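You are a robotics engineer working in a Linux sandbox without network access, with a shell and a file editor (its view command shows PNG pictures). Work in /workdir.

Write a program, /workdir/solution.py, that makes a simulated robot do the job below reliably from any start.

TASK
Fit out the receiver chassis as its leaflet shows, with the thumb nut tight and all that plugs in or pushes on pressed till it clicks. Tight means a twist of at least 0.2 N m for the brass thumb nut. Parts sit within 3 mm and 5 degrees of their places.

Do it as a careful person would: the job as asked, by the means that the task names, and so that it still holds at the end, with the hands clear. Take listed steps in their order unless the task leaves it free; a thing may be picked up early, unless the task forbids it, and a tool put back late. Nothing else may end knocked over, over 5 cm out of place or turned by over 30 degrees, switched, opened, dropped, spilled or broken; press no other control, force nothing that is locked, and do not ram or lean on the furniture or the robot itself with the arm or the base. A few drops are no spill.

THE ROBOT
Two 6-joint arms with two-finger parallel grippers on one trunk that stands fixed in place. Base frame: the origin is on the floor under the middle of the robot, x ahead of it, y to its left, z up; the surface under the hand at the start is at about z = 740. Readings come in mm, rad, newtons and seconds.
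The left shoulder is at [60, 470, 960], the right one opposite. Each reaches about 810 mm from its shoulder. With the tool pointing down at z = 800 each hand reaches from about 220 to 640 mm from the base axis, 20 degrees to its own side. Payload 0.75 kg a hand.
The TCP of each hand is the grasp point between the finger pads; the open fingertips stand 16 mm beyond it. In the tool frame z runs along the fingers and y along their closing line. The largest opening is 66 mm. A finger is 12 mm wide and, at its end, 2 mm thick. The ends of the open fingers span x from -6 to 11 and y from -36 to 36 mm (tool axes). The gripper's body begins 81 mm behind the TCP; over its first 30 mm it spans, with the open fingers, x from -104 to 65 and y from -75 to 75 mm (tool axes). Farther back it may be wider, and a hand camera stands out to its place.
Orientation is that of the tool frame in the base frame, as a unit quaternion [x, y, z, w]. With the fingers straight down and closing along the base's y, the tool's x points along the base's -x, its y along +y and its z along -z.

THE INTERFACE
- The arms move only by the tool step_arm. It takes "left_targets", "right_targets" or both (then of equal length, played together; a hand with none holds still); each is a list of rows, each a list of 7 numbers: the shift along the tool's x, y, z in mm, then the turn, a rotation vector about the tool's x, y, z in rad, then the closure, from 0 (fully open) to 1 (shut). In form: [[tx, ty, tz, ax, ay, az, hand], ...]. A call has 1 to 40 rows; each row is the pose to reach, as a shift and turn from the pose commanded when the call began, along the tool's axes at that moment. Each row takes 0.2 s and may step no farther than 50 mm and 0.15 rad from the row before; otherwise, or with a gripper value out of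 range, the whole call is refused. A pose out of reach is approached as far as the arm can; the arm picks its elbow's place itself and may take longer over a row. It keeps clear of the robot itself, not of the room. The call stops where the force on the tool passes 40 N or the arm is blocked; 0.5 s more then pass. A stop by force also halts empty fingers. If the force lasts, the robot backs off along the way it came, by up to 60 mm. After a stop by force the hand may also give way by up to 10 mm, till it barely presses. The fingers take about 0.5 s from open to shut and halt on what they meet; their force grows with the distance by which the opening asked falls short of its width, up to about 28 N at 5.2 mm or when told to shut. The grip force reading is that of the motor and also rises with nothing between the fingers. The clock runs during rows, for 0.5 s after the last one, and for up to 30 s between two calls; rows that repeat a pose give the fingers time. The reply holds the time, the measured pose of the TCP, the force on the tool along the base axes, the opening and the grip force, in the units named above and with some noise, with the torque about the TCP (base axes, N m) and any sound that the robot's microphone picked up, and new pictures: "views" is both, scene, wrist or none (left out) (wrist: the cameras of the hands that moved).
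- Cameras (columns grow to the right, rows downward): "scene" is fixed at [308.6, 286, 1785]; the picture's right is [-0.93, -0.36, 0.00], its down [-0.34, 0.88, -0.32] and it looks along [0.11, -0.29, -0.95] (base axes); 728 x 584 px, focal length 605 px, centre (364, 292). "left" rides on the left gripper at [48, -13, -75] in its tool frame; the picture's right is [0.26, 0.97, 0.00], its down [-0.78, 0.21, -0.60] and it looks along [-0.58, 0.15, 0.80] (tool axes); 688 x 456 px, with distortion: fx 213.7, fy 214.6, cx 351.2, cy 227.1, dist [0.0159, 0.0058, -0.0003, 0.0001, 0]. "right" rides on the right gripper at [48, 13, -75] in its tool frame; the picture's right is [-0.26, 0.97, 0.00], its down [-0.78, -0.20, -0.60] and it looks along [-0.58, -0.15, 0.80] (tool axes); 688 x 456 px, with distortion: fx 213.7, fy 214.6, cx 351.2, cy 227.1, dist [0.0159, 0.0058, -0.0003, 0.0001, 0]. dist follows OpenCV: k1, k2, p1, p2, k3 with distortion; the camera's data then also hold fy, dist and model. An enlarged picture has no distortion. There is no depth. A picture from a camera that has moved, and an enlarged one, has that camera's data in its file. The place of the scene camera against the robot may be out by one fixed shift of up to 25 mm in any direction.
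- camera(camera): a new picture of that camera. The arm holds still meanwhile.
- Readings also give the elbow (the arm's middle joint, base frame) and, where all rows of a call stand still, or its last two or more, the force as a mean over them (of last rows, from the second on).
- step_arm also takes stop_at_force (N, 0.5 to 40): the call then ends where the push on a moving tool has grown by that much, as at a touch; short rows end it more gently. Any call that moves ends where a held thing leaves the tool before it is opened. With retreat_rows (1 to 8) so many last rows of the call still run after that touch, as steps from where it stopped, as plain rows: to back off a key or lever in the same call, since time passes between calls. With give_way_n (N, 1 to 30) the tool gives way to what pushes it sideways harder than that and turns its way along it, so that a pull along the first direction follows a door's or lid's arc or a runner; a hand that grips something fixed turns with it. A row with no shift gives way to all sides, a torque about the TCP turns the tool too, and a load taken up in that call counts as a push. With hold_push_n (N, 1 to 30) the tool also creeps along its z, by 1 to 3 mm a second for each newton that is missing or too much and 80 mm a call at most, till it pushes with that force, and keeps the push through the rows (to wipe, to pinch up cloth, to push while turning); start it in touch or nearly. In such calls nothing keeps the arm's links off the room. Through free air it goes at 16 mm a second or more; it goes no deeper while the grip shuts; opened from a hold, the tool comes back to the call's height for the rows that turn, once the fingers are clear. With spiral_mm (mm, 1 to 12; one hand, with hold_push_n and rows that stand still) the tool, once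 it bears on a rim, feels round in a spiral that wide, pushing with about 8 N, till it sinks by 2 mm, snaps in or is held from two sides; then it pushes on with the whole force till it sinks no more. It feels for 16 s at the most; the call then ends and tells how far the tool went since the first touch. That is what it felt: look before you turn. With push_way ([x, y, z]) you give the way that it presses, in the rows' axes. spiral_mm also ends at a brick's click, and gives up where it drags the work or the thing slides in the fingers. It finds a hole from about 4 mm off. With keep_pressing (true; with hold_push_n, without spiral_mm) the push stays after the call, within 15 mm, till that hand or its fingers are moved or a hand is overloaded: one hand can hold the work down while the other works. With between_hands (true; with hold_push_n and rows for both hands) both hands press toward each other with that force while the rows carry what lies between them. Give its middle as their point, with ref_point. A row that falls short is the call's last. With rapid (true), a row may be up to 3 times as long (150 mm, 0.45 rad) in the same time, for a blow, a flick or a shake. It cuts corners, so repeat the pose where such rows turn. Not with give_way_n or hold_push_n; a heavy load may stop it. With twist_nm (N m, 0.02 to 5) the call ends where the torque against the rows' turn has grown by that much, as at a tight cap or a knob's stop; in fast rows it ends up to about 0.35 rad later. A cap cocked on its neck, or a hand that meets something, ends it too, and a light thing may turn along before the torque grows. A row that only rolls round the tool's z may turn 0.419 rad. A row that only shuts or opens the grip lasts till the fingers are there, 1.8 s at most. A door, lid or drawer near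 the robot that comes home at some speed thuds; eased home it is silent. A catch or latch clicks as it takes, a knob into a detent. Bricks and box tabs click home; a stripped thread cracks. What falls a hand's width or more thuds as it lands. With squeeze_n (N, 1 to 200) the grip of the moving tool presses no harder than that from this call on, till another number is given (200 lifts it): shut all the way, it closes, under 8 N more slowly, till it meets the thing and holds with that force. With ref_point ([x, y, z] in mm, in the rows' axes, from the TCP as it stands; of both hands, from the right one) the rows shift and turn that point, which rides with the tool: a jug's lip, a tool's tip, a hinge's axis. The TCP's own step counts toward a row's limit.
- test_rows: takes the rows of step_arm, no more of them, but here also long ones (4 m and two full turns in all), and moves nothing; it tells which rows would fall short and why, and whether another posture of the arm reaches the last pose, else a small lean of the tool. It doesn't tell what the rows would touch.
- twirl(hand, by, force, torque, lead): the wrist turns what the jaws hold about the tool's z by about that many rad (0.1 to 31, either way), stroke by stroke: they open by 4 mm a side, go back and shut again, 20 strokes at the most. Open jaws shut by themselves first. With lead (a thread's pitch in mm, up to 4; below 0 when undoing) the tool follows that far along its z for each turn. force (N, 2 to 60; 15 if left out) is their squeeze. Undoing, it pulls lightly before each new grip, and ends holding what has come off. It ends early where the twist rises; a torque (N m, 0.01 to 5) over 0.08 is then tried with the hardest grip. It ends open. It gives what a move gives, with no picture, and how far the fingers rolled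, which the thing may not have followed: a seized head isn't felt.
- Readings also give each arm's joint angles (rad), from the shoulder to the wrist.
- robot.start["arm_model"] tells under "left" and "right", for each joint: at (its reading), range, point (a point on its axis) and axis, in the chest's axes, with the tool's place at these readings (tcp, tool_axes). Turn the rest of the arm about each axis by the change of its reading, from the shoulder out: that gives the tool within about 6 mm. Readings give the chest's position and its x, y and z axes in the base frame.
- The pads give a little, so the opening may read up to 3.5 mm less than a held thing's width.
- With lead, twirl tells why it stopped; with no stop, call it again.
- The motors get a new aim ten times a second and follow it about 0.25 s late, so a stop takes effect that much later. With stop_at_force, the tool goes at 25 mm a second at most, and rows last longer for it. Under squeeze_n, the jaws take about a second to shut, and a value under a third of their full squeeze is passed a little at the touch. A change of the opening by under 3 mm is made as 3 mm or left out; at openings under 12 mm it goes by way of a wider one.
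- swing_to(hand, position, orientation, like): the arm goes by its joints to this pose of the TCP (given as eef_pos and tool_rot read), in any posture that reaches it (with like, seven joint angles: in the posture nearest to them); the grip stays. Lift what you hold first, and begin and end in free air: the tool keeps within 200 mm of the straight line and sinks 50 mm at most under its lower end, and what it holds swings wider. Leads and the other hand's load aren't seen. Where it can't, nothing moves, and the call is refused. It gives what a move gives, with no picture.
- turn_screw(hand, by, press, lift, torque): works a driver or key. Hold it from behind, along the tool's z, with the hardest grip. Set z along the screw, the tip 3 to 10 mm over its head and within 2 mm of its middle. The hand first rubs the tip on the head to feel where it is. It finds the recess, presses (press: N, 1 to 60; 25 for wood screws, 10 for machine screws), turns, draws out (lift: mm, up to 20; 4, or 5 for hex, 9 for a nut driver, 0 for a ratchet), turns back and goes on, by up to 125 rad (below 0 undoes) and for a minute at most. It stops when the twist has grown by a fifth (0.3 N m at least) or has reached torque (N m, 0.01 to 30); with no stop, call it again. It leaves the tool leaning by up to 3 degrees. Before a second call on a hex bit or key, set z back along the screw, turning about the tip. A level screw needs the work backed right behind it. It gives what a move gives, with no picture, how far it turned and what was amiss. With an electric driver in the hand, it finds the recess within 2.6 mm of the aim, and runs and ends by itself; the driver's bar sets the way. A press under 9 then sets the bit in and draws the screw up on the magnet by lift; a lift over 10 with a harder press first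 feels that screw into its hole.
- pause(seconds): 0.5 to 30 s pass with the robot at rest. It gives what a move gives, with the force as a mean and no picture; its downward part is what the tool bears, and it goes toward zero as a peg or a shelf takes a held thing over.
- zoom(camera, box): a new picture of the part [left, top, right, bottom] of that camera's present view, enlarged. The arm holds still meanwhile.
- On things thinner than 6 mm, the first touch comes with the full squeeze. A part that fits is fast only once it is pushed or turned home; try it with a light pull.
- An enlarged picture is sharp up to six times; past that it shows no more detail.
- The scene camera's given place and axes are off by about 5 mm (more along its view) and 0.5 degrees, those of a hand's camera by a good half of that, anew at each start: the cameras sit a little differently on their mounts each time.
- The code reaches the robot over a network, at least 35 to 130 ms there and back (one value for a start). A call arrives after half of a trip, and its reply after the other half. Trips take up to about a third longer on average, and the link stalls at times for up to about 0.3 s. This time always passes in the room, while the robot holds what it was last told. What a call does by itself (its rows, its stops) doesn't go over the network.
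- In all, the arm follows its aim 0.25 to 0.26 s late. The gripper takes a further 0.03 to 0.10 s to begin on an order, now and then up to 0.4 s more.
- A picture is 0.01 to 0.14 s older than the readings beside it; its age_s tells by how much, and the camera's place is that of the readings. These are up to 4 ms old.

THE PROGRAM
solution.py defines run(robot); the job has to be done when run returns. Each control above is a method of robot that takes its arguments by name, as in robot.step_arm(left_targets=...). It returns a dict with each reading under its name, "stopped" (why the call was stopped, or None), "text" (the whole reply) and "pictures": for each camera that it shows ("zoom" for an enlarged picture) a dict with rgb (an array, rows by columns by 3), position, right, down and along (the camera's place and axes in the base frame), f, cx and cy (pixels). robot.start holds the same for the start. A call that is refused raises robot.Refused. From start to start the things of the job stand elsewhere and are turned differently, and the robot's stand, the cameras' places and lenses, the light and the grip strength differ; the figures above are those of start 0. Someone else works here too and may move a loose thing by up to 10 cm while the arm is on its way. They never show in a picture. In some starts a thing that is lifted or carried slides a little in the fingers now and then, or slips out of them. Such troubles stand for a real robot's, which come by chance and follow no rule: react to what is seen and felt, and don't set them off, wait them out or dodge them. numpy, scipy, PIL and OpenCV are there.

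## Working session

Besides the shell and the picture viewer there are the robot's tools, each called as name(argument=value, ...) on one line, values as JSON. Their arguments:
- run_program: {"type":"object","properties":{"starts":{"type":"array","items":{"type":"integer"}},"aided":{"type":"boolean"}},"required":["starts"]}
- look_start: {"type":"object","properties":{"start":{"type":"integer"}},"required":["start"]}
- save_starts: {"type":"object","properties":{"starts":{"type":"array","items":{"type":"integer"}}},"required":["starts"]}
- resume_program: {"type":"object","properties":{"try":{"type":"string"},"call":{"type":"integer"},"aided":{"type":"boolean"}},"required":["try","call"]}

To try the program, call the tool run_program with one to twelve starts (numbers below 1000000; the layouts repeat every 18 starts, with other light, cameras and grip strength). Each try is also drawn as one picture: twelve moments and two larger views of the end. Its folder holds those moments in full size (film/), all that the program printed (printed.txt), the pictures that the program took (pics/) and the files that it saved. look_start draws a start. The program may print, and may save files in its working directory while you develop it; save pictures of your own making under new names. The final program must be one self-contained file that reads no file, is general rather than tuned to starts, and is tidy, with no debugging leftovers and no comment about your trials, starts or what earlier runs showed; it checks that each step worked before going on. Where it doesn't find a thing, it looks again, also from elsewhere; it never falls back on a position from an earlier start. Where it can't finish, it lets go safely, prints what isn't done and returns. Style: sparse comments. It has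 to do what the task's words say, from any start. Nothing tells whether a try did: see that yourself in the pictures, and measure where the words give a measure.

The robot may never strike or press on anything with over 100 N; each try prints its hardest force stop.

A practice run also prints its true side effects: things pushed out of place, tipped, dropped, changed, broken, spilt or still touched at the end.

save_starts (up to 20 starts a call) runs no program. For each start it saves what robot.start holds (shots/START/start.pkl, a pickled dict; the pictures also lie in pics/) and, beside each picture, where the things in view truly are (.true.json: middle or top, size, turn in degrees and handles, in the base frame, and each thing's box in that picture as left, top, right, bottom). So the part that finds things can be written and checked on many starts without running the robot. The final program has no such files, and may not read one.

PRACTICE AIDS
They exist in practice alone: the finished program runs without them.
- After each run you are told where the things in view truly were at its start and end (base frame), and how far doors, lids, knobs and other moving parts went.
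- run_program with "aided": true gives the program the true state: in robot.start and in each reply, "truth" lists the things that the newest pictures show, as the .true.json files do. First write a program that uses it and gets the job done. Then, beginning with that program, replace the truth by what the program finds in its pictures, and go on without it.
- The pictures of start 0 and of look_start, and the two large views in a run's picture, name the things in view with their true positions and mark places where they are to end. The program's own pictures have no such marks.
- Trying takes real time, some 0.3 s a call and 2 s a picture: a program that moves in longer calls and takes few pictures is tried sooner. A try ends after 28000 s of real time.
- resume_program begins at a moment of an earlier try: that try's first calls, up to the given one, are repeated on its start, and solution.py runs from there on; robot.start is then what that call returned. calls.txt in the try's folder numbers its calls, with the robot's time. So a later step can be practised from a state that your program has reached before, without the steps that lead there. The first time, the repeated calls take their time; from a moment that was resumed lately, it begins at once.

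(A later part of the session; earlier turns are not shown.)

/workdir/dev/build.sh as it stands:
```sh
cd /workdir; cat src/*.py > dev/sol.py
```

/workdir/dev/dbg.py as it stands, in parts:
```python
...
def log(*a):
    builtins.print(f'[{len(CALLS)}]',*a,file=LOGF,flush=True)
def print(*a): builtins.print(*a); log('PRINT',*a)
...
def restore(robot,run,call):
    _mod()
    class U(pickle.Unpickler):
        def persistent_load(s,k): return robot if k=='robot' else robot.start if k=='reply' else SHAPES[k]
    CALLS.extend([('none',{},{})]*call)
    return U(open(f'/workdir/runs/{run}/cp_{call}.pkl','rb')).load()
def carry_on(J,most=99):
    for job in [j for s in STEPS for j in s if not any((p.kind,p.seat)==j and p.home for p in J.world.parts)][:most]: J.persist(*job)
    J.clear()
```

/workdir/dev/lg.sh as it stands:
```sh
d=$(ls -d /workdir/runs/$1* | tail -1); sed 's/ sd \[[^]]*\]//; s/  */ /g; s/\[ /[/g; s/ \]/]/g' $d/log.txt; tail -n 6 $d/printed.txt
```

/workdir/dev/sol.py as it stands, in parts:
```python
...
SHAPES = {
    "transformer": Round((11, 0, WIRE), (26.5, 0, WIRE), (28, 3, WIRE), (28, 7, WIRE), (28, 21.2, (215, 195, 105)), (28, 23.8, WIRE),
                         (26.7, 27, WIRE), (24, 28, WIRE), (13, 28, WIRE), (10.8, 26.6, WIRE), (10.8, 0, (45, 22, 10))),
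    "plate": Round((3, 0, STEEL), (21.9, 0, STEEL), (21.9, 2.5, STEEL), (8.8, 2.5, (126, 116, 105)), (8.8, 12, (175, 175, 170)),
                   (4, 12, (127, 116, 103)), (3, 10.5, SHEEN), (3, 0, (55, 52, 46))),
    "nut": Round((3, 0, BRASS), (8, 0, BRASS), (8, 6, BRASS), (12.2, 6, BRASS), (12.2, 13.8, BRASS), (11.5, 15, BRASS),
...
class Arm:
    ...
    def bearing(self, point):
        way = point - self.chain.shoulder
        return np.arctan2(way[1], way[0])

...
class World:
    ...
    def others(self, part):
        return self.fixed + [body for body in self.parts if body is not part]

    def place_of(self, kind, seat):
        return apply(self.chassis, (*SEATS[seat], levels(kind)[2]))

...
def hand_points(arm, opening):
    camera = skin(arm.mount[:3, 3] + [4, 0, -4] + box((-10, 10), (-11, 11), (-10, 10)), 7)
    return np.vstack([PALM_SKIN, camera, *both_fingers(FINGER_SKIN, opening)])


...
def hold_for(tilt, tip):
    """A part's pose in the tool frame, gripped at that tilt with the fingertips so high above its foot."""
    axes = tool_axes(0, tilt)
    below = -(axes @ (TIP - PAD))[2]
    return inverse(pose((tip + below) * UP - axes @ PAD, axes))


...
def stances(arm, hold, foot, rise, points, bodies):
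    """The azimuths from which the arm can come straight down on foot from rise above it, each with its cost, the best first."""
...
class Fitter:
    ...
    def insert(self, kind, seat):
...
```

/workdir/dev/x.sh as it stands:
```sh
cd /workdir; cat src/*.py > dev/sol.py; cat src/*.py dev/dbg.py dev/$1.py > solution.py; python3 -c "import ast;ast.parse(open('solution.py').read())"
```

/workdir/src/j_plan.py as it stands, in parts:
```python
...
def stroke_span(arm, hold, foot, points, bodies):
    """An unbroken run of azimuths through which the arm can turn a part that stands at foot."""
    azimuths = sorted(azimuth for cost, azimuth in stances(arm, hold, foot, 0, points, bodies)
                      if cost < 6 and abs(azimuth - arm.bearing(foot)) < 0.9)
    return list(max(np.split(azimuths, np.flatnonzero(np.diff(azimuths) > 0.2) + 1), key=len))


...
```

```bash
cd /workdir; sh dev/lg.sh 027 | cut -c1-220 | head -90; ls runs/027_start0
```

```text
[12] SURVEY [550.5 18.] 0.000 missing [] weak []
[14] look l ov 0.72 ch 0.70/674 d 10.5 16
[15] look l ov 0.73 ch 0.74/581 d 0.9 5
[16] look l ov 0.69 ch 0.70/695 d 0.8 6
[17] look l ov 0.70 ch 0.72/525 d 0.4 2
[20] look r ov 0.63 ch 0.61/558 d 9.4 44
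[21] look r ov 0.68 ch 0.68/628 d 1.9 9
[22] look r ov 0.63 ch 0.62/578 d 0.5 6
[23] look r ov 0.68 ch 0.72/568 d 0.4 4
[23] ===== transformer post left t35 -40 +10 c3 [387.8 240.2 740.] [611. 127.8 787.]
[27] look l ov 0.67 ch 0.71/198 d 1.0 7 | transformer 0.68/191 d [-0.2 0.2 -0.]
[28] settle 1 [-0.8 1. -4.5]
[29] look l ov 0.59 ch 0.48/109 d 0.3 3 | transformer 0.60/194 d [0.3 0.1 -0.]
[30] settle 1 [-1.1 -0.2 -0.7]
[31] jaws F [1.2 -0.1 1.6] op 55.6 tcp [387. 242.3 769.7]
[32] look l ov 0.66 ch 0.71/165 d 0.4 2 | held 0.73/177 [0.2 0.1 -0.3] [-0. -12.]
[33] look l ov 0.72 ch 0.71/355 d 0.4 4 | held 0.69/180 [0.2 0. -0.4] [-0. -7.]
[34] look l ov 0.72 ch 0.70/344 d 0.2 2 | held 0.68/179 [0.3 0.1 -0.5] [1. -6.]
[40] settle 6 [0.7 -0.2 0.2]
[44] lower (19.0) n 4 [-1. 0.2 19.3] [-3.7 2.1 -2.5]
[52] lower (0.0) n 8 [0.6 -0.1 0.5] [-6.5 5.5 5.6]
[53] jaws F [-0.9 0.4 -0.7] op 65.5 tcp [609.5 128.6 817.6]
[54] look l ov 0.68 ch 0.65/522 d 0.6 1 | transformer 0.69/175 d [0. -0.3 -0.]
[54] DONE transformer post 31
[54] ===== plate post left t35 -40 +0 c22 [368.9 320.8 740.] [611. 127.8 815.]
[55] look l ov 0.58 ch 0.51/96 d 1.1 6 | plate 0.70/68 d [-0.1 0.2 -0.]
[55] settle 0 [1.3 1.3 -2.3]
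[56] look l ov 0.53 ch 0.50/86 d 0.4 2 | plate 0.56/57 d [0.2 -0.1 -0.]
[58] settle 2 [0.6 -0.4 0.7]
[59] jaws F [-0.1 0.5 1.1] op 16.8 tcp [367.7 321.8 762.8]
[60] look l ov 0.64 ch 0.66/50 d 0.7 1 | held 0.69/56 [0.2 0.3 0.2] [-3. 4.]
[61] look l ov 0.66 ch 0.68/496 d 0.6 3 | held 0.83/57 [0.3 0.1 0.2] [-1. 11.]
[62] look l ov 0.64 ch 0.65/529 d 0.2 1 | held 0.87/57 [0.2 0.1 0.2] [0. 8.]
[62] settle 0 [0.2 -0.4 0.2]
[66] lower (19.5) n 4 [-0.7 -0. 15.8] [1.4 -0.8 1.3]
[70] lower (0.0) n 4 [-0.4 0.4 -0.2] [-3.5 2.2 4.4]
[71] jaws F [-0.2 0.1 -0.2] op 29.0 tcp [609.3 128.7 837.5]
[72] look l ov 0.68 ch 0.68/604 d 0.5 1 | plate 0.73/63 d [0.4 -0.3 0.9]
[72] DONE plate post 18
[72] ===== nut post left t30 +40 +0 c11 [413.1 124.1 740.] [611. 127.8 827.]
[73] look l ov 0.70 ch 0.74/185 d 0.7 2 | nut 0.48/49 d [-0.7 0.4 0.]
[73] settle 0 [-0.3 -0.4 -1.5]
[74] look l ov 0.65 ch 0.74/135 d 0.3 2 | nut 0.37/54 d [-0.2 -0.2 0.]
[76] settle 2 [0.9 -0.6 1.1]
[77] jaws F [1.7 -2.8 0.1] op 23.1 tcp [411.8 123.8 763.9]
[78] look l ov 0.74 ch 0.75/173 d 0.5 2 | held 0.41/37 [3.3 0.2 -1.7] [-1. 35.] REHOLD
[79] look l ov 0.76 ch 0.73/318 d 0.6 4 | held 0.76/34 [-0.3 0.1 0.3] [0. -27.]
[80] look l ov 0.77 ch 0.74/339 d 0.1 1 | held 0.71/34 [-0.2 0. 0.2] [-1. -22.]
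[87] settle 7 [0. -0.7 -0.7]
[90] lower (7.5) n 3 [1.2 0.8 5.] [1.9 -0.4 2.]
[91] jaws F [0.9 -1. 1.] op 35.0 tcp [609. 127.8 857.1]
[91] PRINT nut: no arm can turn the nut
[104] SURVEY [550.2 18.2] 0.002 missing [] weak []
[104] PRINT nut: no arm can turn the nut
[114] SURVEY [550.2 18.2] 0.002 missing [] weak []
[114] PRINT nut: no arm can turn the nut
[124] SURVEY [550.2 18.2] 0.002 missing [] weak []
[124] PRINT nut: no arm can turn the nut
[134] SURVEY [550.2 18.2] 0.002 missing [] weak []
[134] PRINT nut: no arm can turn the nut
[134] PRINT Stopped: no arm can turn the nut. Not done: nut (post), black knob (volume), black knob (tone), brown knob (tuning), voltage plug (volts), green coil (short), yellow coil (medium), red coil (long), capacitor 
[134] END t [215.2] cpu 73
nut: no arm can turn the nut
nut: no arm can turn the nut
nut: no arm can turn the nut
nut: no arm can turn the nut
nut: no arm can turn the nut
Stopped: no arm can turn the nut. Not done: nut (post), black knob (volume), black knob (tone), brown knob (tuning), voltage plug (volts), green coil (short), yellow coil (medium), red coil (long), capacitor (32uF), copp
calls.txt
cp_23.pkl
cp_54.pkl
cp_72.pkl
film
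film.png
log.pkl
log.txt
moves.pkl
pics
printed.txt
solution.py
```

```bash
cd /workdir; cat > dev/off.py <<'E'
# offline: load a checkpoint with a dummy robot
import sys,pickle,types,os
sys.path.insert(0,'/workdir/dev')
os.environ.setdefault('OMP_NUM_THREADS','1')
import sol
from sol import *
np.set_printoptions(precision=1,suppress=True,linewidth=220,floatmode='maxprec')
def load(run,call):
    import glob
    class U(pickle.Unpickler):
        def find_class(s,m,n):
            return getattr(sol,n) if hasattr(sol,n) and not m.startswith(('numpy','scipy')) else super().find_class(m,n)
        def persistent_load(s,k): return None if k in('robot','reply') else SHAPES[k]
    return U(open(glob.glob(f'/workdir/runs/{run}*/cp_{call}.pkl')[0],'rb')).load()
E
cat > /tmp/a.py <<'E'
import sys; sys.path.insert(0,'/workdir/dev')
from off import *
J=load('027',72); W=J.world; part=[p for p in W.parts if p.kind=='nut'][0]
for arm in J.arms:
  for t in (30,35,40,45,50,55):
    hold=hold_for(np.radians(t),-2); foot=W.place_of('nut','post')
    s=stances(arm,hold,foot,0,hand_points(arm,37.4),W.others(part))
    print(arm.side,t,[(round(np.degrees(a-arm.bearing(foot))),round(c,1)) for c,a in sorted(s,key=lambda x:x[1])])
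E
sh dev/build.sh; python3 /tmp/a.py
```

```text
left 30 [(-60, np.float64(11.8)), (-50, np.float64(7.9)), (-40, np.float64(6.9)), (-30, np.float64(6.7)), (-20, np.float64(6.4)), (-10, np.float64(6.1)), (0, np.float64(5.9)), (10, np.float64(6.1)), (20, np.float64(6.4)), (30, np.float64(6.7)), (40, np.float64(6.9)), (50, np.float64(7.9)), (60, np.float64(11.9))]
left 35 [(-60, np.float64(10.1)), (-50, np.float64(7.2)), (-40, np.float64(6.9)), (-30, np.float64(6.7)), (-20, np.float64(6.4)), (-10, np.float64(6.1)), (0, np.float64(5.9)), (10, np.float64(6.1)), (20, np.float64(6.4)), (30, np.float64(6.7)), (40, np.float64(6.9)), (50, np.float64(7.2)), (60, np.float64(10.1))]
left 40 [(-60, np.float64(8.8)), (-50, np.float64(7.2)), (-40, np.float64(6.9)), (-30, np.float64(6.7)), (-20, np.float64(6.4)), (-10, np.float64(6.7)), (0, np.float64(7.2)), (10, np.float64(6.7)), (20, np.float64(6.4)), (30, np.float64(6.7)), (40, np.float64(6.9)), (50, np.float64(7.2)), (60, np.float64(8.9))]
left 45 [(-60, np.float64(7.9)), (-50, np.float64(7.2)), (-40, np.float64(6.9)), (-30, np.float64(6.7)), (-20, np.float64(6.7)), (-10, np.float64(9.0)), (10, np.float64(9.1)), (20, np.float64(6.8)), (30, np.float64(6.7)), (40, np.float64(6.9)), (50, np.float64(7.2)), (60, np.float64(7.9))]
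left 50 [(-60, np.float64(7.5)), (-50, np.float64(7.2)), (-40, np.float64(6.9)), (-30, np.float64(6.7)), (-20, np.float64(7.7)), (20, np.float64(7.8)), (30, np.float64(6.7)), (40, np.float64(6.9)), (50, np.float64(7.2)), (60, np.float64(7.5))]
left 55 [(-60, np.float64(7.6)), (-50, np.float64(7.3)), (-40, np.float64(7.0)), (-30, np.float64(6.7)), (-20, np.float64(7.7)), (20, np.float64(8.3)), (30, np.float64(7.1)), (40, np.float64(7.4)), (50, np.float64(7.2)), (60, np.float64(7.5))]
right 30 []
right 35 []
right 40 []
right 45 []
right 50 []
right 55 []
```

```bash
cd /workdir; python3 - <<'E'
import re
p='src/j_plan.py'; s=open(p).read()
s=s.replace('''    azimuths = sorted(azimuth for cost, azimuth in stances(arm, hold, foot, 0, points, bodies)
                      if cost < 6 and abs(azimuth - arm.bearing(foot)) < 0.9)
''','''    ways = stances(arm, hold, foot, 0, points, bodies)
    azimuths = sorted(azimuth for cost, azimuth in ways if cost < ways[0][0] + 4 and abs(azimuth - arm.bearing(foot)) < 0.9)
''')
open(p,'w').write(s)
E
cat > dev/r1.py <<'E'
def main(robot):
    carry_on(restore(robot,'027_start0',72))
E
sh dev/x.sh r1
```

```text
(no output)
```

resume_program(try="027_start0", call=72)

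```text
start 0: the program ran to its end; ended at 1796 s after 841 calls; force stops 0; side effects: none; picture: runs/028_start0/film.png
truly, at the start (base frame, mm): ring transformer middle [380.0, 247.0, 754.0], turned -77.0 degrees; clamping plate middle [361.0, 328.0, 746.0], turned -119.0 degrees; brass thumb nut middle [405.0, 131.0, 747.0], turned -73.0 degrees; small black knob middle [395.0, -87.0, 749.0], turned -129.0 degrees; small black knob middle [368.0, -219.0, 749.0], turned -116.0 degrees; brown tuning knob middle [398.0, -280.0, 749.0], turned -107.0 degrees; cream voltage plug middle [450.0, 277.0, 758.0], turned -56.0 degrees; red coil middle [518.0, -191.0, 769.0], turned -52.0 degrees; yellow coil middle [577.0, -276.0, 769.0], turned -33.0 degrees; green coil middle [496.0, -270.0, 769.0], turned 38.0 degrees; copper coil can middle [577.0, -201.0, 775.0], turned 66.0 degrees; copper coil can middle [587.0, 350.0, 775.0], turned 85.0 degrees; big blue capacitor middle [577.0, 241.0, 778.0], turned 127.0 degrees; short clear tube middle [642.0, 248.0, 778.0], turned 168.0 degrees; short clear tube middle [644.0, -218.0, 778.0], turned -155.0 degrees; silver screening can middle [704.0, -206.0, 781.0], turned -94.0 degrees
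truly, at the end (base frame, mm): ring transformer middle [597.0, 144.0, 801.0], turned -23.0 degrees; clamping plate middle [596.0, 144.0, 821.0], turned -83.0 degrees; brass thumb nut middle [596.0, 144.0, 835.0], turned -90.0 degrees; small black knob middle [474.0, 6.0, 799.0], turned -119.0 degrees; small black knob middle [476.0, -46.0, 799.0], turned -68.0 degrees; brown tuning knob middle [477.0, -100.0, 799.0], turned -96.0 degrees; cream voltage plug middle [602.0, 78.0, 806.0], turned 5.0 degrees; red coil middle [472.0, 160.0, 817.0], turned -5.0 degrees; yellow coil middle [473.0, 112.0, 817.0], turned 50.0 degrees; green coil middle [475.0, 64.0, 817.0], turned 104.0 degrees; copper coil can middle [542.0, -50.0, 823.0], turned 79.0 degrees; copper coil can middle [539.0, 54.0, 823.0], turned 59.0 degrees; big blue capacitor middle [606.0, -38.0, 826.0], turned 147.0 degrees; short clear tube middle [540.0, 2.0, 826.0], turned 146.0 degrees; short clear tube middle [543.0, -102.0, 826.0], turned -140.0 degrees; silver screening can middle [540.0, 2.0, 828.0], turned -44.0 degrees
nut: the nut isn't tight
nut: the nut isn't tight
```

```bash
cd /workdir; sh dev/lg.sh 028 > /tmp/l.txt; grep -n "STROKE\|PRINT\|STARTNUT\|CHASSIS\|TOPPRESS\|\* \|DONE\|=====\|LOW\|REHOLD\|END" /tmp/l.txt | cut -c1-200 | head -150
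```

```text
1:[72] ===== nut post left t30 +40 +0 c11 [413.1 124.1 740.] [611. 127.8 827.]
7:[79] look l ov 0.71 ch 0.73/174 d 0.4 2 | held 0.44/34 [3.3 0.3 -2.1] [-0. 33.] REHOLD
30:[130] STROKE peak 0.00 n 17 h 5.1 7 8 10 7 9 6 7 3 3 7 10 6 9 8 7 10 11
35:[152] STROKE peak 0.05 n 17 h 4.8 8 9 8 8 10 8 6 1 2 8 4 4 6 11 13 5 10
92:[242] STROKE peak 0.04 n 17 h 0.9 8 12 8 11 6 6 6 2 6 5 6 8 5 7 12 8 5
97:[263] STROKE peak 0.03 n 17 h 0.5 6 10 9 9 5 5 4 5 6 5 7 7 6 10 8 7 9
102:[284] STROKE peak 0.03 n 17 h 0.2 11 11 12 7 7 6 2 3 3 0 7 10 4 8 10 11 15
107:[293] STROKE peak 0.21 n 5 h -0.1 14 20 21 28 2
112:[300] STROKE peak 0.13 n 3 h -0.2 21 14 5
117:[306] STROKE peak 0.17 n 2 h -0.2 24 13
120:[308] PRINT nut: the nut isn't tight
126:[330] STROKE peak 0.12 n 3 h -0.0 20 14 9
131:[337] STROKE peak 0.11 n 3 h -0.1 18 13 7
136:[345] STROKE peak 0.15 n 2 h -0.1 22 11
141:[366] STROKE peak 0.05 n 17 h -0.1 13 13 8 28 32 36 27 28 9 0 25 11 15 21 14 28 30
143:[368] look l ov 0.75 ch 0.81/181 d 0.3 4 CHASSIS [-4.5 7.8 15.2] | nut 0.76/78 d [-6.3 8.7 0.4]
146:[374] STROKE peak 0.20 n 2 h 0.3 33 22
149:[376] PRINT nut: the nut isn't tight
155:[398] STROKE peak 0.20 n 2 h -0.1 27 16
160:[406] STROKE peak 0.20 n 4 h -0.1 28 25 20 17
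165:[415] STROKE peak 0.26 n 4 h -0.1 33 26 24 14
168:[417] DONE nut post 28
169:[417] ===== black knob volume left t30 +0 +0 c12 [402.3 -93.4 740.] [481.9 -0.7 790.]
183:[445] * heard: snap
188:[448] DONE black knob volume 31
189:[448] ===== black knob tone right t30 -40 +0 c13 [375.3 -225.4 740.] [483.5 -52.7 790.]
211:[482] TOPPRESS black knob
216:[493] * heard: snap
220:[495] DONE black knob tone 47
221:[495] ===== brown knob tuning right t10 +0 +0 c13 [406. -286.4 740.] [485.1 -106.7 790.]
236:[514] * heard: snap
241:[517] DONE brown knob tuning 22
242:[517] ===== voltage plug volts left t35 -40 +30 c2 [457.2 269.5 740.] [609.8 71.2 788.]
248:[526] look l ov 0.74 ch 0.69/51 d 0.0 2 | held 0.37/89 [0.4 -0. 0.3] [-2. 7.] REHOLD
257:[539] * heard: snap
262:[542] DONE voltage plug volts 25
263:[542] ===== green coil short right t35 -40 +0 c1 [503.2 -276.6 740.] [482.2 57.3 788.]
278:[563] * heard: snap
283:[566] DONE green coil short 24
284:[566] ===== yellow coil medium right t45 -30 +20 c7 [583.9 -282.4 740.] [480.7 105.3 788.]
290:[571] look r ov 0.62 ch 0.00/0 d 0.2 3 | held 0.43/185 [-0.1 -0.1 0.2] [-10. -4.] REHOLD
292:[573] look r ov 0.57 ch 0.57/543 d 0.3 2 | held 0.45/186 [-0.2 0.2 0.] [-1. 10.] REHOLD
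299:[587] * heard: snap
304:[590] DONE yellow coil medium 24
305:[590] ===== red coil None right t25 +0 +0 c0 [525.2 -198.1 740.] [360. 40. 740.]
317:[603] ===== red coil long left t20 +0 +0 c1 [361.4 42.5 740.] [479.3 153.3 788.]
336:[627] * heard: snap
340:[629] DONE red coil long 39
341:[629] ===== capacitor 32uF left t60 -20 +20 c4 [584.9 233.3 740.] [613.3 -44.8 788.]
349:[637] look l ov 0.59 ch 0.67/194 d 0.3 2 | held 0.72/119 [0.3 -0. 0.] [4. 10.] LOW screen 0.24/50
358:[654] * heard: snap
363:[657] DONE capacitor 32uF 28
364:[657] ===== copper can IF2 right t30 +0 +0 c0 [584.3 -207.9 740.] [549.6 -56.7 788.]
380:[679] * heard: snap
385:[682] DONE copper can IF2 25
386:[682] ===== copper can IF1 left t25 +0 +0 c0 [594.3 342.7 740.] [546.5 47.2 788.]
403:[706] * heard: snap
408:[709] DONE copper can IF1 27
409:[709] ===== short tube EF1 left t30 +0 +0 c0 [650.1 240.6 740.] [548.1 -4.7 788.]
424:[725] * heard: snap
429:[728] DONE short tube EF1 19
430:[728] ===== short tube EF2 right t30 +0 +0 c0 [651.8 -225.4 740.] [551.2 -108.7 788.]
445:[753] * heard: snap
450:[756] DONE short tube EF2 28
451:[756] ===== screen EF1 right t40 +0 +20 c1 [711.5 -213.6 740.] [548.1 -4.7 786.5]
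457:[764] look r ov 0.51 ch 0.00/0 d 0.2 0 | held 0.36/172 [0.7 0. 0.6] [-14. 3.] REHOLD
467:[791] * heard: snap
472:[794] DONE screen EF1 38
473:[794] ===== screen EF2 right t35 +0 +10 c1 [735.2 -309. 740.] [551.2 -108.7 786.5]
479:[802] look r ov 0.69 ch 0.00/0 d 0.1 1 | held 0.35/160 [0. -0. 0.] [3. 4.] REHOLD
480:[803] look r ov 0.68 ch 0.68/613 d 0.5 3 | held 0.44/160 [0. 0. 0.1] [1. -0.] REHOLD
488:[830] * heard: snap
493:[833] DONE screen EF2 39
494:[833] ===== tall tube EL3 left t45 -10 +0 c1 [715.7 230.6 740.] [611.5 13.2 788.]
510:[855] * heard: snap
515:[858] DONE tall tube EL3 25
516:[858] ===== yellow tube AZ1 right t50 +0 -20 c3 [715.1 -136.4 740.] [615. -102.8 788.]
532:[879] * heard: snap
537:[882] DONE yellow tube AZ1 24
538:[882] ===== red tube ECH3 left t30 +0 +0 c0 [679.3 305.7 740.] [544.9 99.2 788.]
554:[907] * heard: snap
559:[910] DONE red tube ECH3 28
560:[913] END t [1796.3] cpu 65
```

View /workdir/runs/028_start0/film.png

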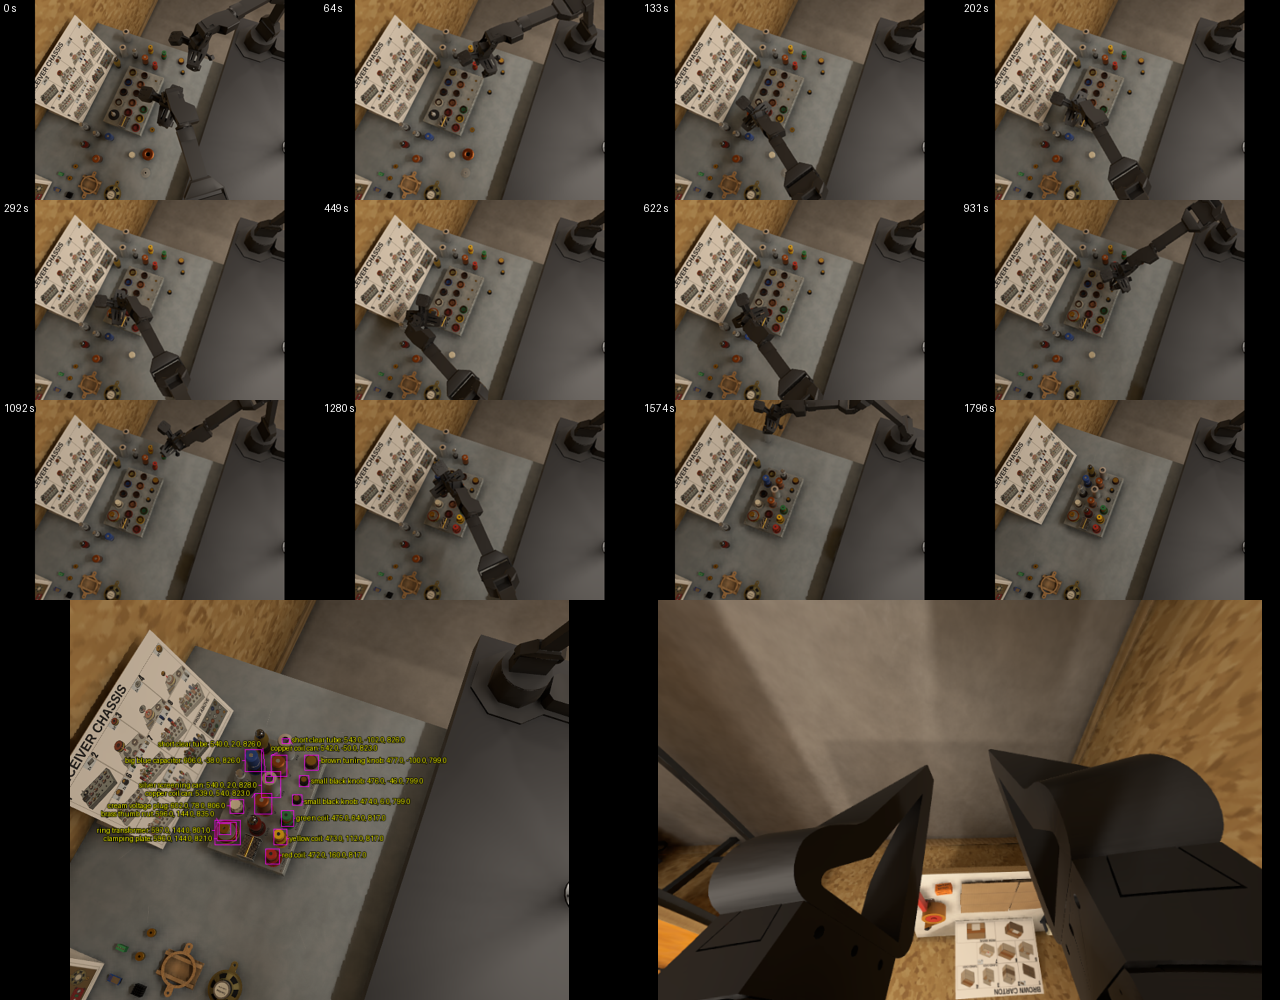

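```bash
cd /workdir; sed -n '1,36p;98,168p' /tmp/l.txt | cut -c1-200; python3 - <<'E'
import pickle,numpy as np
np.set_printoptions(precision=2,suppress=True,linewidth=200)
C,L=pickle.load(open('/workdir/runs/028_start0/log.pkl','rb'))
for i in list(range(284,307))+list(range(346,376))+list(range(394,416)):
    n,kw,r=C[i]
    if 'left_ft_force' in r: print(i+1,r['left_ft_force'],r['left_moment'],r['left_opening'],r['left_grasp_force'],r['left_eef_pos'],np.array(r['left_joint angles'])[[0,1,3,4,5,6]])
E
```

```text
[72] ===== nut post left t30 +40 +0 c11 [413.1 124.1 740.] [611. 127.8 827.]
[73] look l ov 0.70 ch 0.74/187 d 0.7 2 | nut 0.50/49 d [-0.4 0.4 0.]
[73] settle 0 [-0.5 -1.3 -0.6]
[74] look l ov 0.64 ch 0.71/138 d 0.3 2 | nut 0.37/54 d [-0.5 -0.1 -0.]
[77] settle 3 [0.6 0.4 -1.4]
[78] jaws F [-1.1 0.5 3.6] op 23.1 tcp [411.5 124.5 761.2]
[79] look l ov 0.71 ch 0.73/174 d 0.4 2 | held 0.44/34 [3.3 0.3 -2.1] [-0. 33.] REHOLD
[80] look l ov 0.76 ch 0.73/308 d 0.5 4 | held 0.73/32 [-0.1 -0. 0.3] [-1. -28.]
[81] look l ov 0.76 ch 0.75/349 d 0.2 1 | held 0.77/32 [-0.2 0. 0.2] [-1. -25.]
[88] settle 7 [0.1 2.2 1.6]
[92] lower (7.5) n 4 [1.4 -0.1 7.3] [-2.4 1.8 0.5]
[93] jaws F [-2.8 2.6 0.6] op 35.0 tcp [608.1 128.5 853.9]
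[94] look l ov 0.75 ch 0.73/369 d 0.2 2 | nut 0.73/58 d [-0. -0.1 -1.2]
[95] settle 1 [0.9 -0.3 1.8]
[96] jaws F [-3.8 3.5 1.2] op 23.8 tcp [609.5 127.2 849.9]
[98] bear 0 F [7.9 -2.9 1.9] op 23.8 tcp [610.9 129.4 849.6]
[99] jaws F [-2.5 0.1 0.2] op 37.8 tcp [610.9 129.3 849.6]
[100] look l ov 0.75 ch 0.73/383 d 0.3 1 | nut 0.74/59 d [-0. -0.1 -0.4]
[102] settle 2 [0.4 -0.3 0.4]
[103] jaws F [-3.7 2.6 1.5] op 23.1 tcp [609.5 127.3 848.5]
[105] bear 0 F [6.9 -2.1 1.9] op 23.1 tcp [610.7 129.5 848.3]
[106] jaws F [-1.1 0.1 -0.3] op 37.1 tcp [610.6 129.3 848.4]
[107] look l ov 0.76 ch 0.74/382 d 0.3 0 | nut 0.77/58 d [-0. -0.1 -0.2]
[107] settle 0 [-0.7 0.1 0.9]
[108] jaws F [-4. 3.5 0.] op 23.4 tcp [608.6 127. 849.]
[110] jaws F [-1.8 0.6 0.1] op 37.1 tcp [610.4 129.9 848.5]
[111] look l ov 0.75 ch 0.73/387 d 0.3 0 | nut 0.76/61 d [-0. -0.1 -0.4]
[112] settle 1 [0.5 -0.6 1.3]
[113] jaws F [-0.9 0.2 3.4] op 23.4 tcp [609.9 127.3 849.1]
[130] STROKE peak 0.00 n 17 h 5.1 7 8 10 7 9 6 7 3 3 7 10 6 9 8 7 10 11
[131] jaws F [-9. 3.5 -0.2] op 37.1 tcp [615.3 129.5 850.]
[132] look l ov 0.74 ch 0.72/367 d 0.3 1 | nut 0.75/57 d [-0. -0.1 -0.2]
[134] settle 2 [-0.2 -0.3 -0.9]
[135] jaws F [-6.3 5.6 0.5] op 23.4 tcp [609.3 127.2 846.6]
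[152] STROKE peak 0.05 n 17 h 4.8 8 9 8 8 10 8 6 1 2 8 4 4 6 11 13 5 10
[153] jaws F [-1.6 0.6 0.3] op 37.4 tcp [610.7 129.3 846.5]
[264] jaws F [-2.8 1.1 0.8] op 37.1 tcp [615.3 132.1 844.7]
[265] look l ov 0.75 ch 0.73/377 d 0.2 1 | nut 0.75/60 d [-0. -0.1 -0.3]
[266] settle 1 [0.5 -0.3 1.4]
[267] jaws F [-1.3 1. 3.8] op 23.1 tcp [611.1 127.4 844.]
[284] STROKE peak 0.03 n 17 h 0.2 11 11 12 7 7 6 2 3 3 0 7 10 4 8 10 11 15
[285] jaws F [-8.4 2.2 1.6] op 37.8 tcp [615.2 130.3 844.7]
[286] look l ov 0.72 ch 0.68/388 d 1.0 3 | nut 0.70/64 d [-0.1 0. -0.2]
[287] settle 1 [0.5 0.2 -0.4]
[288] jaws F [-2.8 3.6 0.9] op 23.4 tcp [609.7 127.7 842.1]
[293] STROKE peak 0.21 n 5 h -0.1 14 20 21 28 2
[294] jaws F [-1.3 1.3 -0.2] op 37.4 tcp [609.8 128.3 841.9]
[295] look l ov 0.75 ch 0.72/384 d 0.3 1 | nut 0.80/52 d [-0.1 -0. -0.1]
[296] settle 1 [0.7 -0.6 1.1]
[297] jaws F [-7.3 7.1 1.] op 23.8 tcp [609.9 127.1 843.5]
[300] STROKE peak 0.13 n 3 h -0.2 21 14 5
[301] jaws F [-1.6 1.7 0.4] op 37.1 tcp [610.5 127.6 843.1]
[302] look l ov 0.75 ch 0.72/389 d 0.3 1 | nut 0.79/53 d [-0. -0.1 0.]
[303] settle 1 [-0.3 -0.4 0.2]
[304] jaws F [-6.1 6. 1.7] op 23.8 tcp [608.9 127. 842.5]
[306] STROKE peak 0.17 n 2 h -0.2 24 13
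[307] jaws F [1.4 -1.8 0.1] op 37.4 tcp [608.9 127.6 842.5]
[308] look l ov 0.76 ch 0.74/313 d 0.3 2 | nut 0.75/52 d [-0.9 -0.3 0.5]
[308] PRINT nut: the nut isn't tight
[321] SURVEY [550.1 17.8] 0.002 missing [] weak []
[323] look l ov 0.75 ch 0.74/271 d 0.8 2 | nut 0.59/49 d [-0.9 -0.5 0.7]
[324] look l ov 0.76 ch 0.74/402 d 0.7 2 | nut 0.77/59 d [-0.1 -0.1 -0.8]
[326] settle 2 [0. 0.4 -1.9]
[327] jaws F [0.4 -1.1 3.1] op 23.8 tcp [608.9 127.4 840.6]
[330] STROKE peak 0.12 n 3 h -0.0 20 14 9
[331] jaws F [-0.1 1.3 -1.3] op 37.8 tcp [608.9 127.7 840.4]
[332] look l ov 0.75 ch 0.74/391 d 0.1 1 | nut 0.75/58 d [-0.1 -0. -0.]
[333] settle 1 [-0.1 -1. 0.6]
[334] jaws F [-8.2 6.2 -0.1] op 23.8 tcp [608.4 126.8 842.9]
[337] STROKE peak 0.11 n 3 h -0.1 18 13 7
[338] jaws F [-1.2 2.2 0.3] op 37.1 tcp [606.5 127.7 842.9]
[339] look l ov 0.77 ch 0.75/391 d 0.3 1 | nut 0.75/60 d [-0. -0.1 -0.]
[342] settle 3 [0.3 0.4 0.5]
[343] jaws F [-5. 5.8 0.9] op 23.8 tcp [608. 127.5 842.7]
[345] STROKE peak 0.15 n 2 h -0.1 22 11
[346] jaws F [1.4 -1.3 0.3] op 37.4 tcp [608.9 128. 842.7]
[347] look l ov 0.76 ch 0.75/383 d 0.4 1 | nut 0.78/59 d [-0.1 -0. 0.]
[348] settle 1 [0.3 -0.8 0.1]
[349] jaws F [-5.5 5.4 1.1] op 23.8 tcp [609.1 126.9 842.6]
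[366] STROKE peak 0.05 n 17 h -0.1 13 13 8 28 32 36 27 28 9 0 25 11 15 21 14 28 30
[367] jaws F [-10.8 -2.3 0.1] op 38.1 tcp [611.7 134.9 842.2]
[368] look l ov 0.75 ch 0.81/181 d 0.3 4 CHASSIS [-4.5 7.8 15.2] | nut 0.76/78 d [-6.3 8.7 0.4]
[371] settle 3 [-0.2 -0.1 -0.8]
[372] jaws F [2.1 -1.9 2.1] op 22.8 tcp [602.5 135.6 842.]
[374] STROKE peak 0.20 n 2 h 0.3 33 22
[375] jaws F [-1. 1.2 -0.4] op 37.8 tcp [603.6 136.9 841.7]
[376] look l ov 0.70 ch 0.65/321 d 0.9 4 | nut 0.66/55 d [-1. -0.2 0.6]
[376] PRINT nut: the nut isn't tight
[389] SURVEY [547.2 25.2] 0.030 missing [] weak []
[391] look l ov 0.75 ch 0.76/272 d 0.7 1 | nut 0.65/49 d [-0.7 -0.2 0.4]
[392] look l ov 0.72 ch 0.71/379 d 0.3 1 | nut 0.83/57 d [-0.1 -0.1 -0.5]
[395] settle 3 [0.1 -0.6 -0.2]
[396] jaws F [5.4 -4. 0.5] op 23.1 tcp [602.5 136. 842.7]
[398] STROKE peak 0.20 n 2 h -0.1 27 16
[399] jaws F [0.7 -0.8 -0.1] op 37.4 tcp [602.3 136.5 842.1]
[400] look l ov 0.74 ch 0.75/391 d 0.3 1 | nut 0.82/60 d [-0.1 -0.1 -0.]
[401] settle 1 [0.8 -0.8 1.7]
[402] jaws F [-5. 5.2 2.5] op 23.1 tcp [603.5 136. 843.9]
[406] STROKE peak 0.20 n 4 h -0.1 28 25 20 17
[407] jaws F [-0.3 0.9 0.3] op 37.8 tcp [602.8 136.6 843.8]
[408] look l ov 0.75 ch 0.75/392 d 0.3 1 | nut 0.85/57 d [-0. -0.1 -0.]
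[410] settle 2 [0.4 0. -0.1]
[411] jaws F [-2.5 4. 0.8] op 22.8 tcp [602.6 136.3 842.2]
[415] STROKE peak 0.26 n 4 h -0.1 33 26 24 14
[416] jaws F [-1.4 0.8 0.4] op 37.8 tcp [603. 136.9 842.1]
[417] look l ov 0.72 ch 0.73/402 d 0.2 3 | nut 0.73/51 d [-1. 0. 0.5]
[417] DONE nut post 28
285 [-8.4, 2.2, 1.6] [0.01, 0.09, 0.01] 37.8 0.1 [608.6, 138.1, 847.5] [ 0.39  0.98  0.82  0.59  1.08 -1.24]
286 [-6.6, 6.3, 1.3] [-0.06, 0.04, -0.04] 37.8 0.1 [605.5, 136.9, 845.2] [ 0.7   0.96  0.85 -0.58  1.05  1.25]
287 [-6.9, 5.1, 0.6] [-0.06, -0.1, 0.03] 37.8 0.0 [601.4, 136.0, 842.9] [ 0.7   0.96  0.85 -0.55  1.07  1.23]
288 [-2.8, 3.6, 0.9] [0.03, 0.09, 0.06] 23.4 28.3 [601.2, 136.2, 842.8] [ 0.7   0.96  0.85 -0.55  1.07  1.23]
289 [2.3, -2.9, 1.5] [0.17, 0.01, 0.14] 23.4 28.1 [601.5, 136.2, 842.7] [ 0.69  0.92  0.93 -0.53  0.98  1.14]
290 [2.9, -3.7, 0.3] [0.23, 0.06, 0.2] 23.4 28.0 [601.5, 136.5, 842.8] [ 0.67  0.88  1.01 -0.5   0.88  1.04]
291 [2.9, -3.4, -0.2] [0.15, 0.09, 0.21] 23.4 27.6 [601.7, 136.8, 842.9] [ 0.66  0.85  1.08 -0.48  0.8   0.94]
292 [4.7, -4.3, -0.4] [0.14, -0.02, 0.29] 23.4 28.3 [601.9, 136.9, 843.1] [ 0.64  0.82  1.13 -0.41  0.72  0.79]
293 [3.5, -3.6, -1.9] [-0.18, -0.04, 0.02] 23.4 28.4 [601.8, 137.1, 843.2] [ 0.62  0.8   1.17 -0.35  0.66  0.64]
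294 [-1.3, 1.3, -0.2] [-0.05, -0.04, -0.01] 37.4 0.0 [601.7, 137.0, 843.3] [ 0.62  0.8   1.17 -0.35  0.66  0.64]
295 [-6.8, 5.1, -0.5] [-0.05, 0.01, -0.06] 37.4 0.1 [599.8, 137.2, 843.8] [ 0.7   0.94  0.89 -0.58  1.04  1.24]
296 [-6.5, 5.8, 0.7] [0.0, -0.03, 0.02] 37.4 0.2 [601.1, 135.2, 844.3] [ 0.7   0.95  0.89 -0.57  1.04  1.24]
297 [-7.3, 7.1, 1.0] [-0.09, -0.05, -0.13] 23.8 27.9 [601.1, 135.6, 844.3] [ 0.7   0.95  0.88 -0.57  1.04  1.24]
298 [5.0, -5.8, -0.4] [0.12, 0.07, 0.21] 23.8 28.3 [602.2, 136.1, 844.0] [ 0.69  0.91  0.96 -0.57  0.96  1.17]
299 [4.7, -5.3, -0.3] [0.1, 0.03, 0.14] 23.4 28.2 [601.9, 136.1, 844.1] [ 0.68  0.87  1.04 -0.55  0.86  1.07]
300 [4.9, -5.5, 0.1] [0.08, 0.05, 0.05] 23.1 28.1 [601.9, 136.2, 844.2] [ 0.66  0.84  1.09 -0.51  0.78  0.96]
301 [-1.6, 1.7, 0.4] [-0.04, -0.03, -0.06] 37.1 0.1 [601.9, 136.2, 844.3] [ 0.66  0.84  1.09 -0.51  0.78  0.96]
302 [-5.8, 5.6, 0.0] [-0.04, 0.0, -0.02] 37.1 0.0 [599.0, 133.7, 845.6] [ 0.71  0.94  0.89 -0.58  1.04  1.25]
303 [-5.2, 5.9, 0.6] [-0.04, 0.03, -0.05] 37.1 0.1 [600.0, 135.1, 843.5] [ 0.71  0.95  0.89 -0.59  1.04  1.26]
304 [-6.1, 6.0, 1.7] [-0.03, -0.04, -0.09] 23.8 28.0 [600.0, 135.3, 843.4] [ 0.71  0.95  0.89 -0.59  1.04  1.26]
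305 [6.2, -6.2, -1.9] [0.14, -0.01, 0.24] 23.8 28.2 [600.0, 135.7, 843.6] [ 0.69  0.9   0.98 -0.58  0.94  1.2 ]
306 [6.2, -5.0, -0.3] [0.08, 0.03, 0.13] 23.4 27.8 [600.2, 136.0, 843.6] [ 0.68  0.86  1.05 -0.56  0.85  1.09]
307 [1.4, -1.8, 0.1] [0.02, 0.03, 0.0] 37.4 0.0 [600.1, 136.0, 843.6] [ 0.68  0.86  1.05 -0.56  0.85  1.09]
347 [-7.2, 5.3, -0.2] [-0.05, 0.01, -0.04] 37.4 0.2 [597.6, 135.7, 842.8] [ 0.7   0.94  0.89 -0.57  1.04  1.25]
348 [-5.8, 5.4, 0.9] [-0.01, 0.08, 0.05] 37.4 0.0 [600.9, 134.8, 843.4] [ 0.7   0.95  0.88 -0.59  1.04  1.25]
349 [-5.5, 5.4, 1.1] [-0.03, -0.02, -0.02] 23.8 27.6 [601.2, 135.3, 843.4] [ 0.7   0.95  0.87 -0.58  1.05  1.25]
350 [3.1, -4.0, 0.4] [0.04, 0.03, 0.13] 23.8 27.4 [602.2, 136.0, 843.4] [ 0.69  0.91  0.97 -0.58  0.94  1.19]
351 [3.5, -4.0, 0.2] [0.11, 0.06, 0.13] 23.4 27.5 [603.5, 136.2, 843.5] [ 0.68  0.88  1.03 -0.56  0.86  1.08]
352 [8.3, -7.0, -1.6] [0.17, 0.01, 0.08] 23.1 26.8 [603.4, 136.2, 843.8] [ 0.66  0.84  1.1  -0.52  0.76  0.97]
353 [9.1, -8.0, -3.0] [0.0, -0.04, 0.28] 22.8 28.1 [603.2, 136.3, 844.0] [ 0.64  0.81  1.15 -0.47  0.69  0.85]
354 [13.5, -9.4, -4.9] [0.0, -0.1, 0.32] 23.1 27.6 [603.1, 136.5, 844.5] [ 0.62  0.79  1.19 -0.39  0.63  0.69]
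355 [14.0, -9.6, -5.0] [-0.07, -0.04, 0.36] 23.1 27.3 [601.9, 137.5, 844.2] [ 0.6   0.77  1.23 -0.31  0.57  0.53]
356 [13.5, -9.2, -6.3] [-0.1, -0.14, 0.27] 23.4 28.2 [602.0, 137.7, 844.5] [ 0.58  0.76  1.24 -0.18  0.54  0.31]
357 [12.3, -9.1, -5.5] [-0.05, -0.16, 0.28] 23.4 28.2 [601.9, 137.5, 844.6] [ 0.56  0.76  1.25 -0.05  0.52  0.09]
358 [2.1, -3.0, -4.3] [0.07, -0.1, 0.09] 22.8 28.0 [600.9, 136.9, 845.2] [ 0.54  0.76  1.25  0.09  0.53 -0.14]
359 [0.6, -2.1, -0.3] [-0.2, -0.07, 0.0] 22.4 27.7 [601.7, 136.1, 845.1] [ 0.52  0.77  1.24  0.24  0.54 -0.36]
360 [-0.1, -3.3, -0.2] [-0.1, -0.22, 0.25] 22.4 28.5 [600.8, 135.7, 845.3] [ 0.5   0.77  1.23  0.35  0.58 -0.55]
361 [-0.4, -3.4, 0.3] [-0.04, -0.17, 0.11] 21.3 28.1 [601.2, 134.3, 845.7] [ 0.48  0.79  1.19  0.43  0.64 -0.72]
362 [-1.2, -2.6, 0.0] [-0.01, -0.15, 0.15] 20.6 28.2 [601.0, 133.0, 845.4] [ 0.46  0.82  1.14  0.5   0.72 -0.86]
363 [-3.7, -3.7, 0.2] [0.03, -0.19, 0.21] 20.3 27.5 [600.6, 131.4, 845.7] [ 0.44  0.84  1.09  0.56  0.78 -0.99]
364 [-3.8, -4.8, -0.7] [-0.04, -0.18, 0.14] 19.9 28.2 [599.2, 130.5, 845.8] [ 0.43  0.87  1.04  0.59  0.86 -1.1 ]
365 [-6.8, -5.5, -0.7] [0.01, -0.18, 0.28] 19.6 28.1 [598.1, 128.8, 846.0] [ 0.42  0.92  0.95  0.6   0.97 -1.18]
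366 [-13.8, -3.8, 0.0] [0.0, -0.06, 0.3] 19.2 27.8 [597.0, 129.2, 845.7] [ 0.41  0.97  0.85  0.61  1.08 -1.27]
367 [-10.8, -2.3, 0.1] [-0.09, -0.01, 0.09] 38.1 2.9 [605.1, 143.0, 845.0] [ 0.38  0.97  0.85  0.61  1.08 -1.27]
368 [-7.1, 5.8, 0.4] [-0.04, -0.01, -0.08] 37.1 0.0 [622.6, 165.1, 845.5] [ 0.65  0.95  0.88 -0.6   1.03  1.26]
369 [-1.1, 1.1, 0.0] [-0.04, 0.05, -0.08] 37.1 0.0 [596.1, 144.6, 844.2] [ 0.71  0.96  0.86 -0.62  1.12  1.35]
370 [-4.3, 4.0, 0.0] [-0.05, -0.06, 0.03] 37.1 0.0 [593.2, 145.0, 842.5] [ 0.71  0.96  0.86 -0.6   1.14  1.35]
371 [-0.6, 0.7, 0.2] [0.08, 0.03, -0.04] 37.1 0.0 [593.9, 143.8, 842.7] [ 0.71  0.96  0.86 -0.6   1.13  1.36]
372 [2.1, -1.9, 2.1] [0.01, 0.1, 0.13] 22.8 27.8 [594.2, 143.9, 842.6] [ 0.71  0.96  0.86 -0.61  1.13  1.36]
373 [4.0, -3.8, 0.2] [0.01, -0.03, 0.33] 23.4 27.8 [595.4, 145.3, 842.6] [ 0.69  0.86  1.05 -0.59  0.91  1.21]
374 [5.4, -5.0, -1.2] [0.04, -0.01, 0.22] 23.8 28.2 [595.5, 145.5, 842.6] [ 0.67  0.83  1.13 -0.57  0.81  1.1 ]
375 [-1.0, 1.2, -0.4] [0.0, -0.04, -0.05] 37.8 0.0 [595.5, 145.4, 842.7] [ 0.67  0.83  1.13 -0.57  0.81  1.1 ]
376 [0.0, 0.5, -2.8] [-0.05, -0.05, 0.0] 37.8 0.2 [595.9, 145.5, 873.0] [ 0.67  0.79  1.09 -0.53  0.88  1.04]
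395 [4.5, -2.9, -2.5] [0.02, -0.04, -0.06] 37.8 0.1 [594.7, 144.1, 842.7] [ 0.7   0.91  0.97 -0.6   1.01  1.28]
396 [5.4, -4.0, 0.5] [0.14, -0.1, -0.01] 23.1 27.8 [594.6, 144.4, 843.1] [ 0.7   0.91  0.97 -0.6   1.01  1.28]
397 [6.1, -5.7, -0.6] [-0.15, 0.04, 0.27] 23.1 28.1 [595.1, 145.1, 842.9] [ 0.69  0.87  1.05 -0.59  0.92  1.23]
398 [6.9, -6.7, -0.2] [0.05, -0.02, 0.16] 23.4 27.8 [594.6, 145.2, 842.8] [ 0.67  0.83  1.13 -0.57  0.82  1.11]
399 [0.7, -0.8, -0.1] [0.02, 0.05, 0.0] 37.4 0.0 [594.5, 145.1, 842.8] [ 0.67  0.83  1.13 -0.57  0.82  1.11]
400 [-6.2, 4.7, 0.6] [-0.04, 0.02, -0.02] 37.4 0.0 [594.2, 144.6, 847.6] [ 0.7   0.89  0.98 -0.59  1.    1.27]
401 [-2.6, 2.8, 0.6] [0.05, 0.06, 0.0] 37.4 0.1 [595.5, 143.8, 844.8] [ 0.7   0.9   0.97 -0.6   1.    1.27]
402 [-5.0, 5.2, 2.5] [0.09, 0.04, -0.02] 23.1 27.3 [595.6, 144.3, 844.6] [ 0.7   0.9   0.97 -0.6   1.01  1.27]
403 [2.5, -4.1, -0.1] [-0.09, 0.04, 0.28] 23.1 28.8 [596.6, 144.9, 844.6] [ 0.69  0.87  1.03 -0.59  0.93  1.23]
404 [6.0, -5.0, -2.7] [-0.09, -0.03, 0.25] 23.8 28.4 [597.0, 145.1, 844.9] [ 0.67  0.83  1.12 -0.56  0.82  1.1 ]
405 [5.9, -6.2, -1.6] [0.0, 0.02, 0.2] 23.8 28.0 [595.6, 145.0, 844.9] [ 0.66  0.8   1.18 -0.54  0.74  1.  ]
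406 [6.6, -5.5, -2.2] [0.09, 0.04, 0.17] 23.8 28.5 [595.2, 145.2, 845.0] [ 0.64  0.78  1.22 -0.49  0.67  0.87]
407 [-0.3, 0.9, 0.3] [-0.01, 0.01, -0.02] 37.8 0.0 [595.2, 145.1, 845.0] [ 0.64  0.78  1.22 -0.49  0.67  0.87]
408 [-5.9, 6.4, 0.4] [0.01, 0.03, -0.1] 37.8 0.0 [593.8, 145.6, 844.7] [ 0.7   0.9   0.98 -0.59  1.    1.27]
409 [-2.9, 3.1, 1.1] [-0.07, 0.01, -0.1] 37.8 0.1 [596.7, 142.7, 843.3] [ 0.7   0.91  0.96 -0.59  1.    1.27]
410 [-0.2, 0.3, 0.7] [0.04, -0.01, -0.08] 37.8 0.1 [595.2, 144.4, 842.9] [ 0.7   0.91  0.96 -0.59  1.01  1.28]
411 [-2.5, 4.0, 0.8] [-0.11, -0.12, -0.1] 22.8 28.1 [594.8, 144.4, 842.7] [ 0.7   0.91  0.96 -0.59  1.01  1.28]
412 [5.9, -5.4, 0.2] [-0.21, 0.07, 0.33] 23.1 28.0 [595.6, 144.9, 842.6] [ 0.69  0.87  1.03 -0.58  0.93  1.22]
413 [6.3, -6.7, -1.4] [0.07, 0.03, 0.26] 23.4 27.8 [595.7, 145.1, 842.8] [ 0.67  0.83  1.11 -0.55  0.83  1.09]
414 [3.2, -4.5, -1.3] [0.09, -0.01, 0.24] 23.8 28.1 [595.0, 144.9, 842.9] [ 0.66  0.81  1.17 -0.53  0.75  0.99]
415 [4.7, -4.7, -1.9] [0.1, 0.02, 0.14] 23.8 27.9 [595.6, 145.3, 843.1] [ 0.64  0.78  1.21 -0.47  0.68  0.85]
416 [-1.4, 0.8, 0.4] [-0.02, -0.04, -0.03] 37.8 0.1 [595.6, 145.2, 843.1] [ 0.64  0.78  1.21 -0.47  0.68  0.85]
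```

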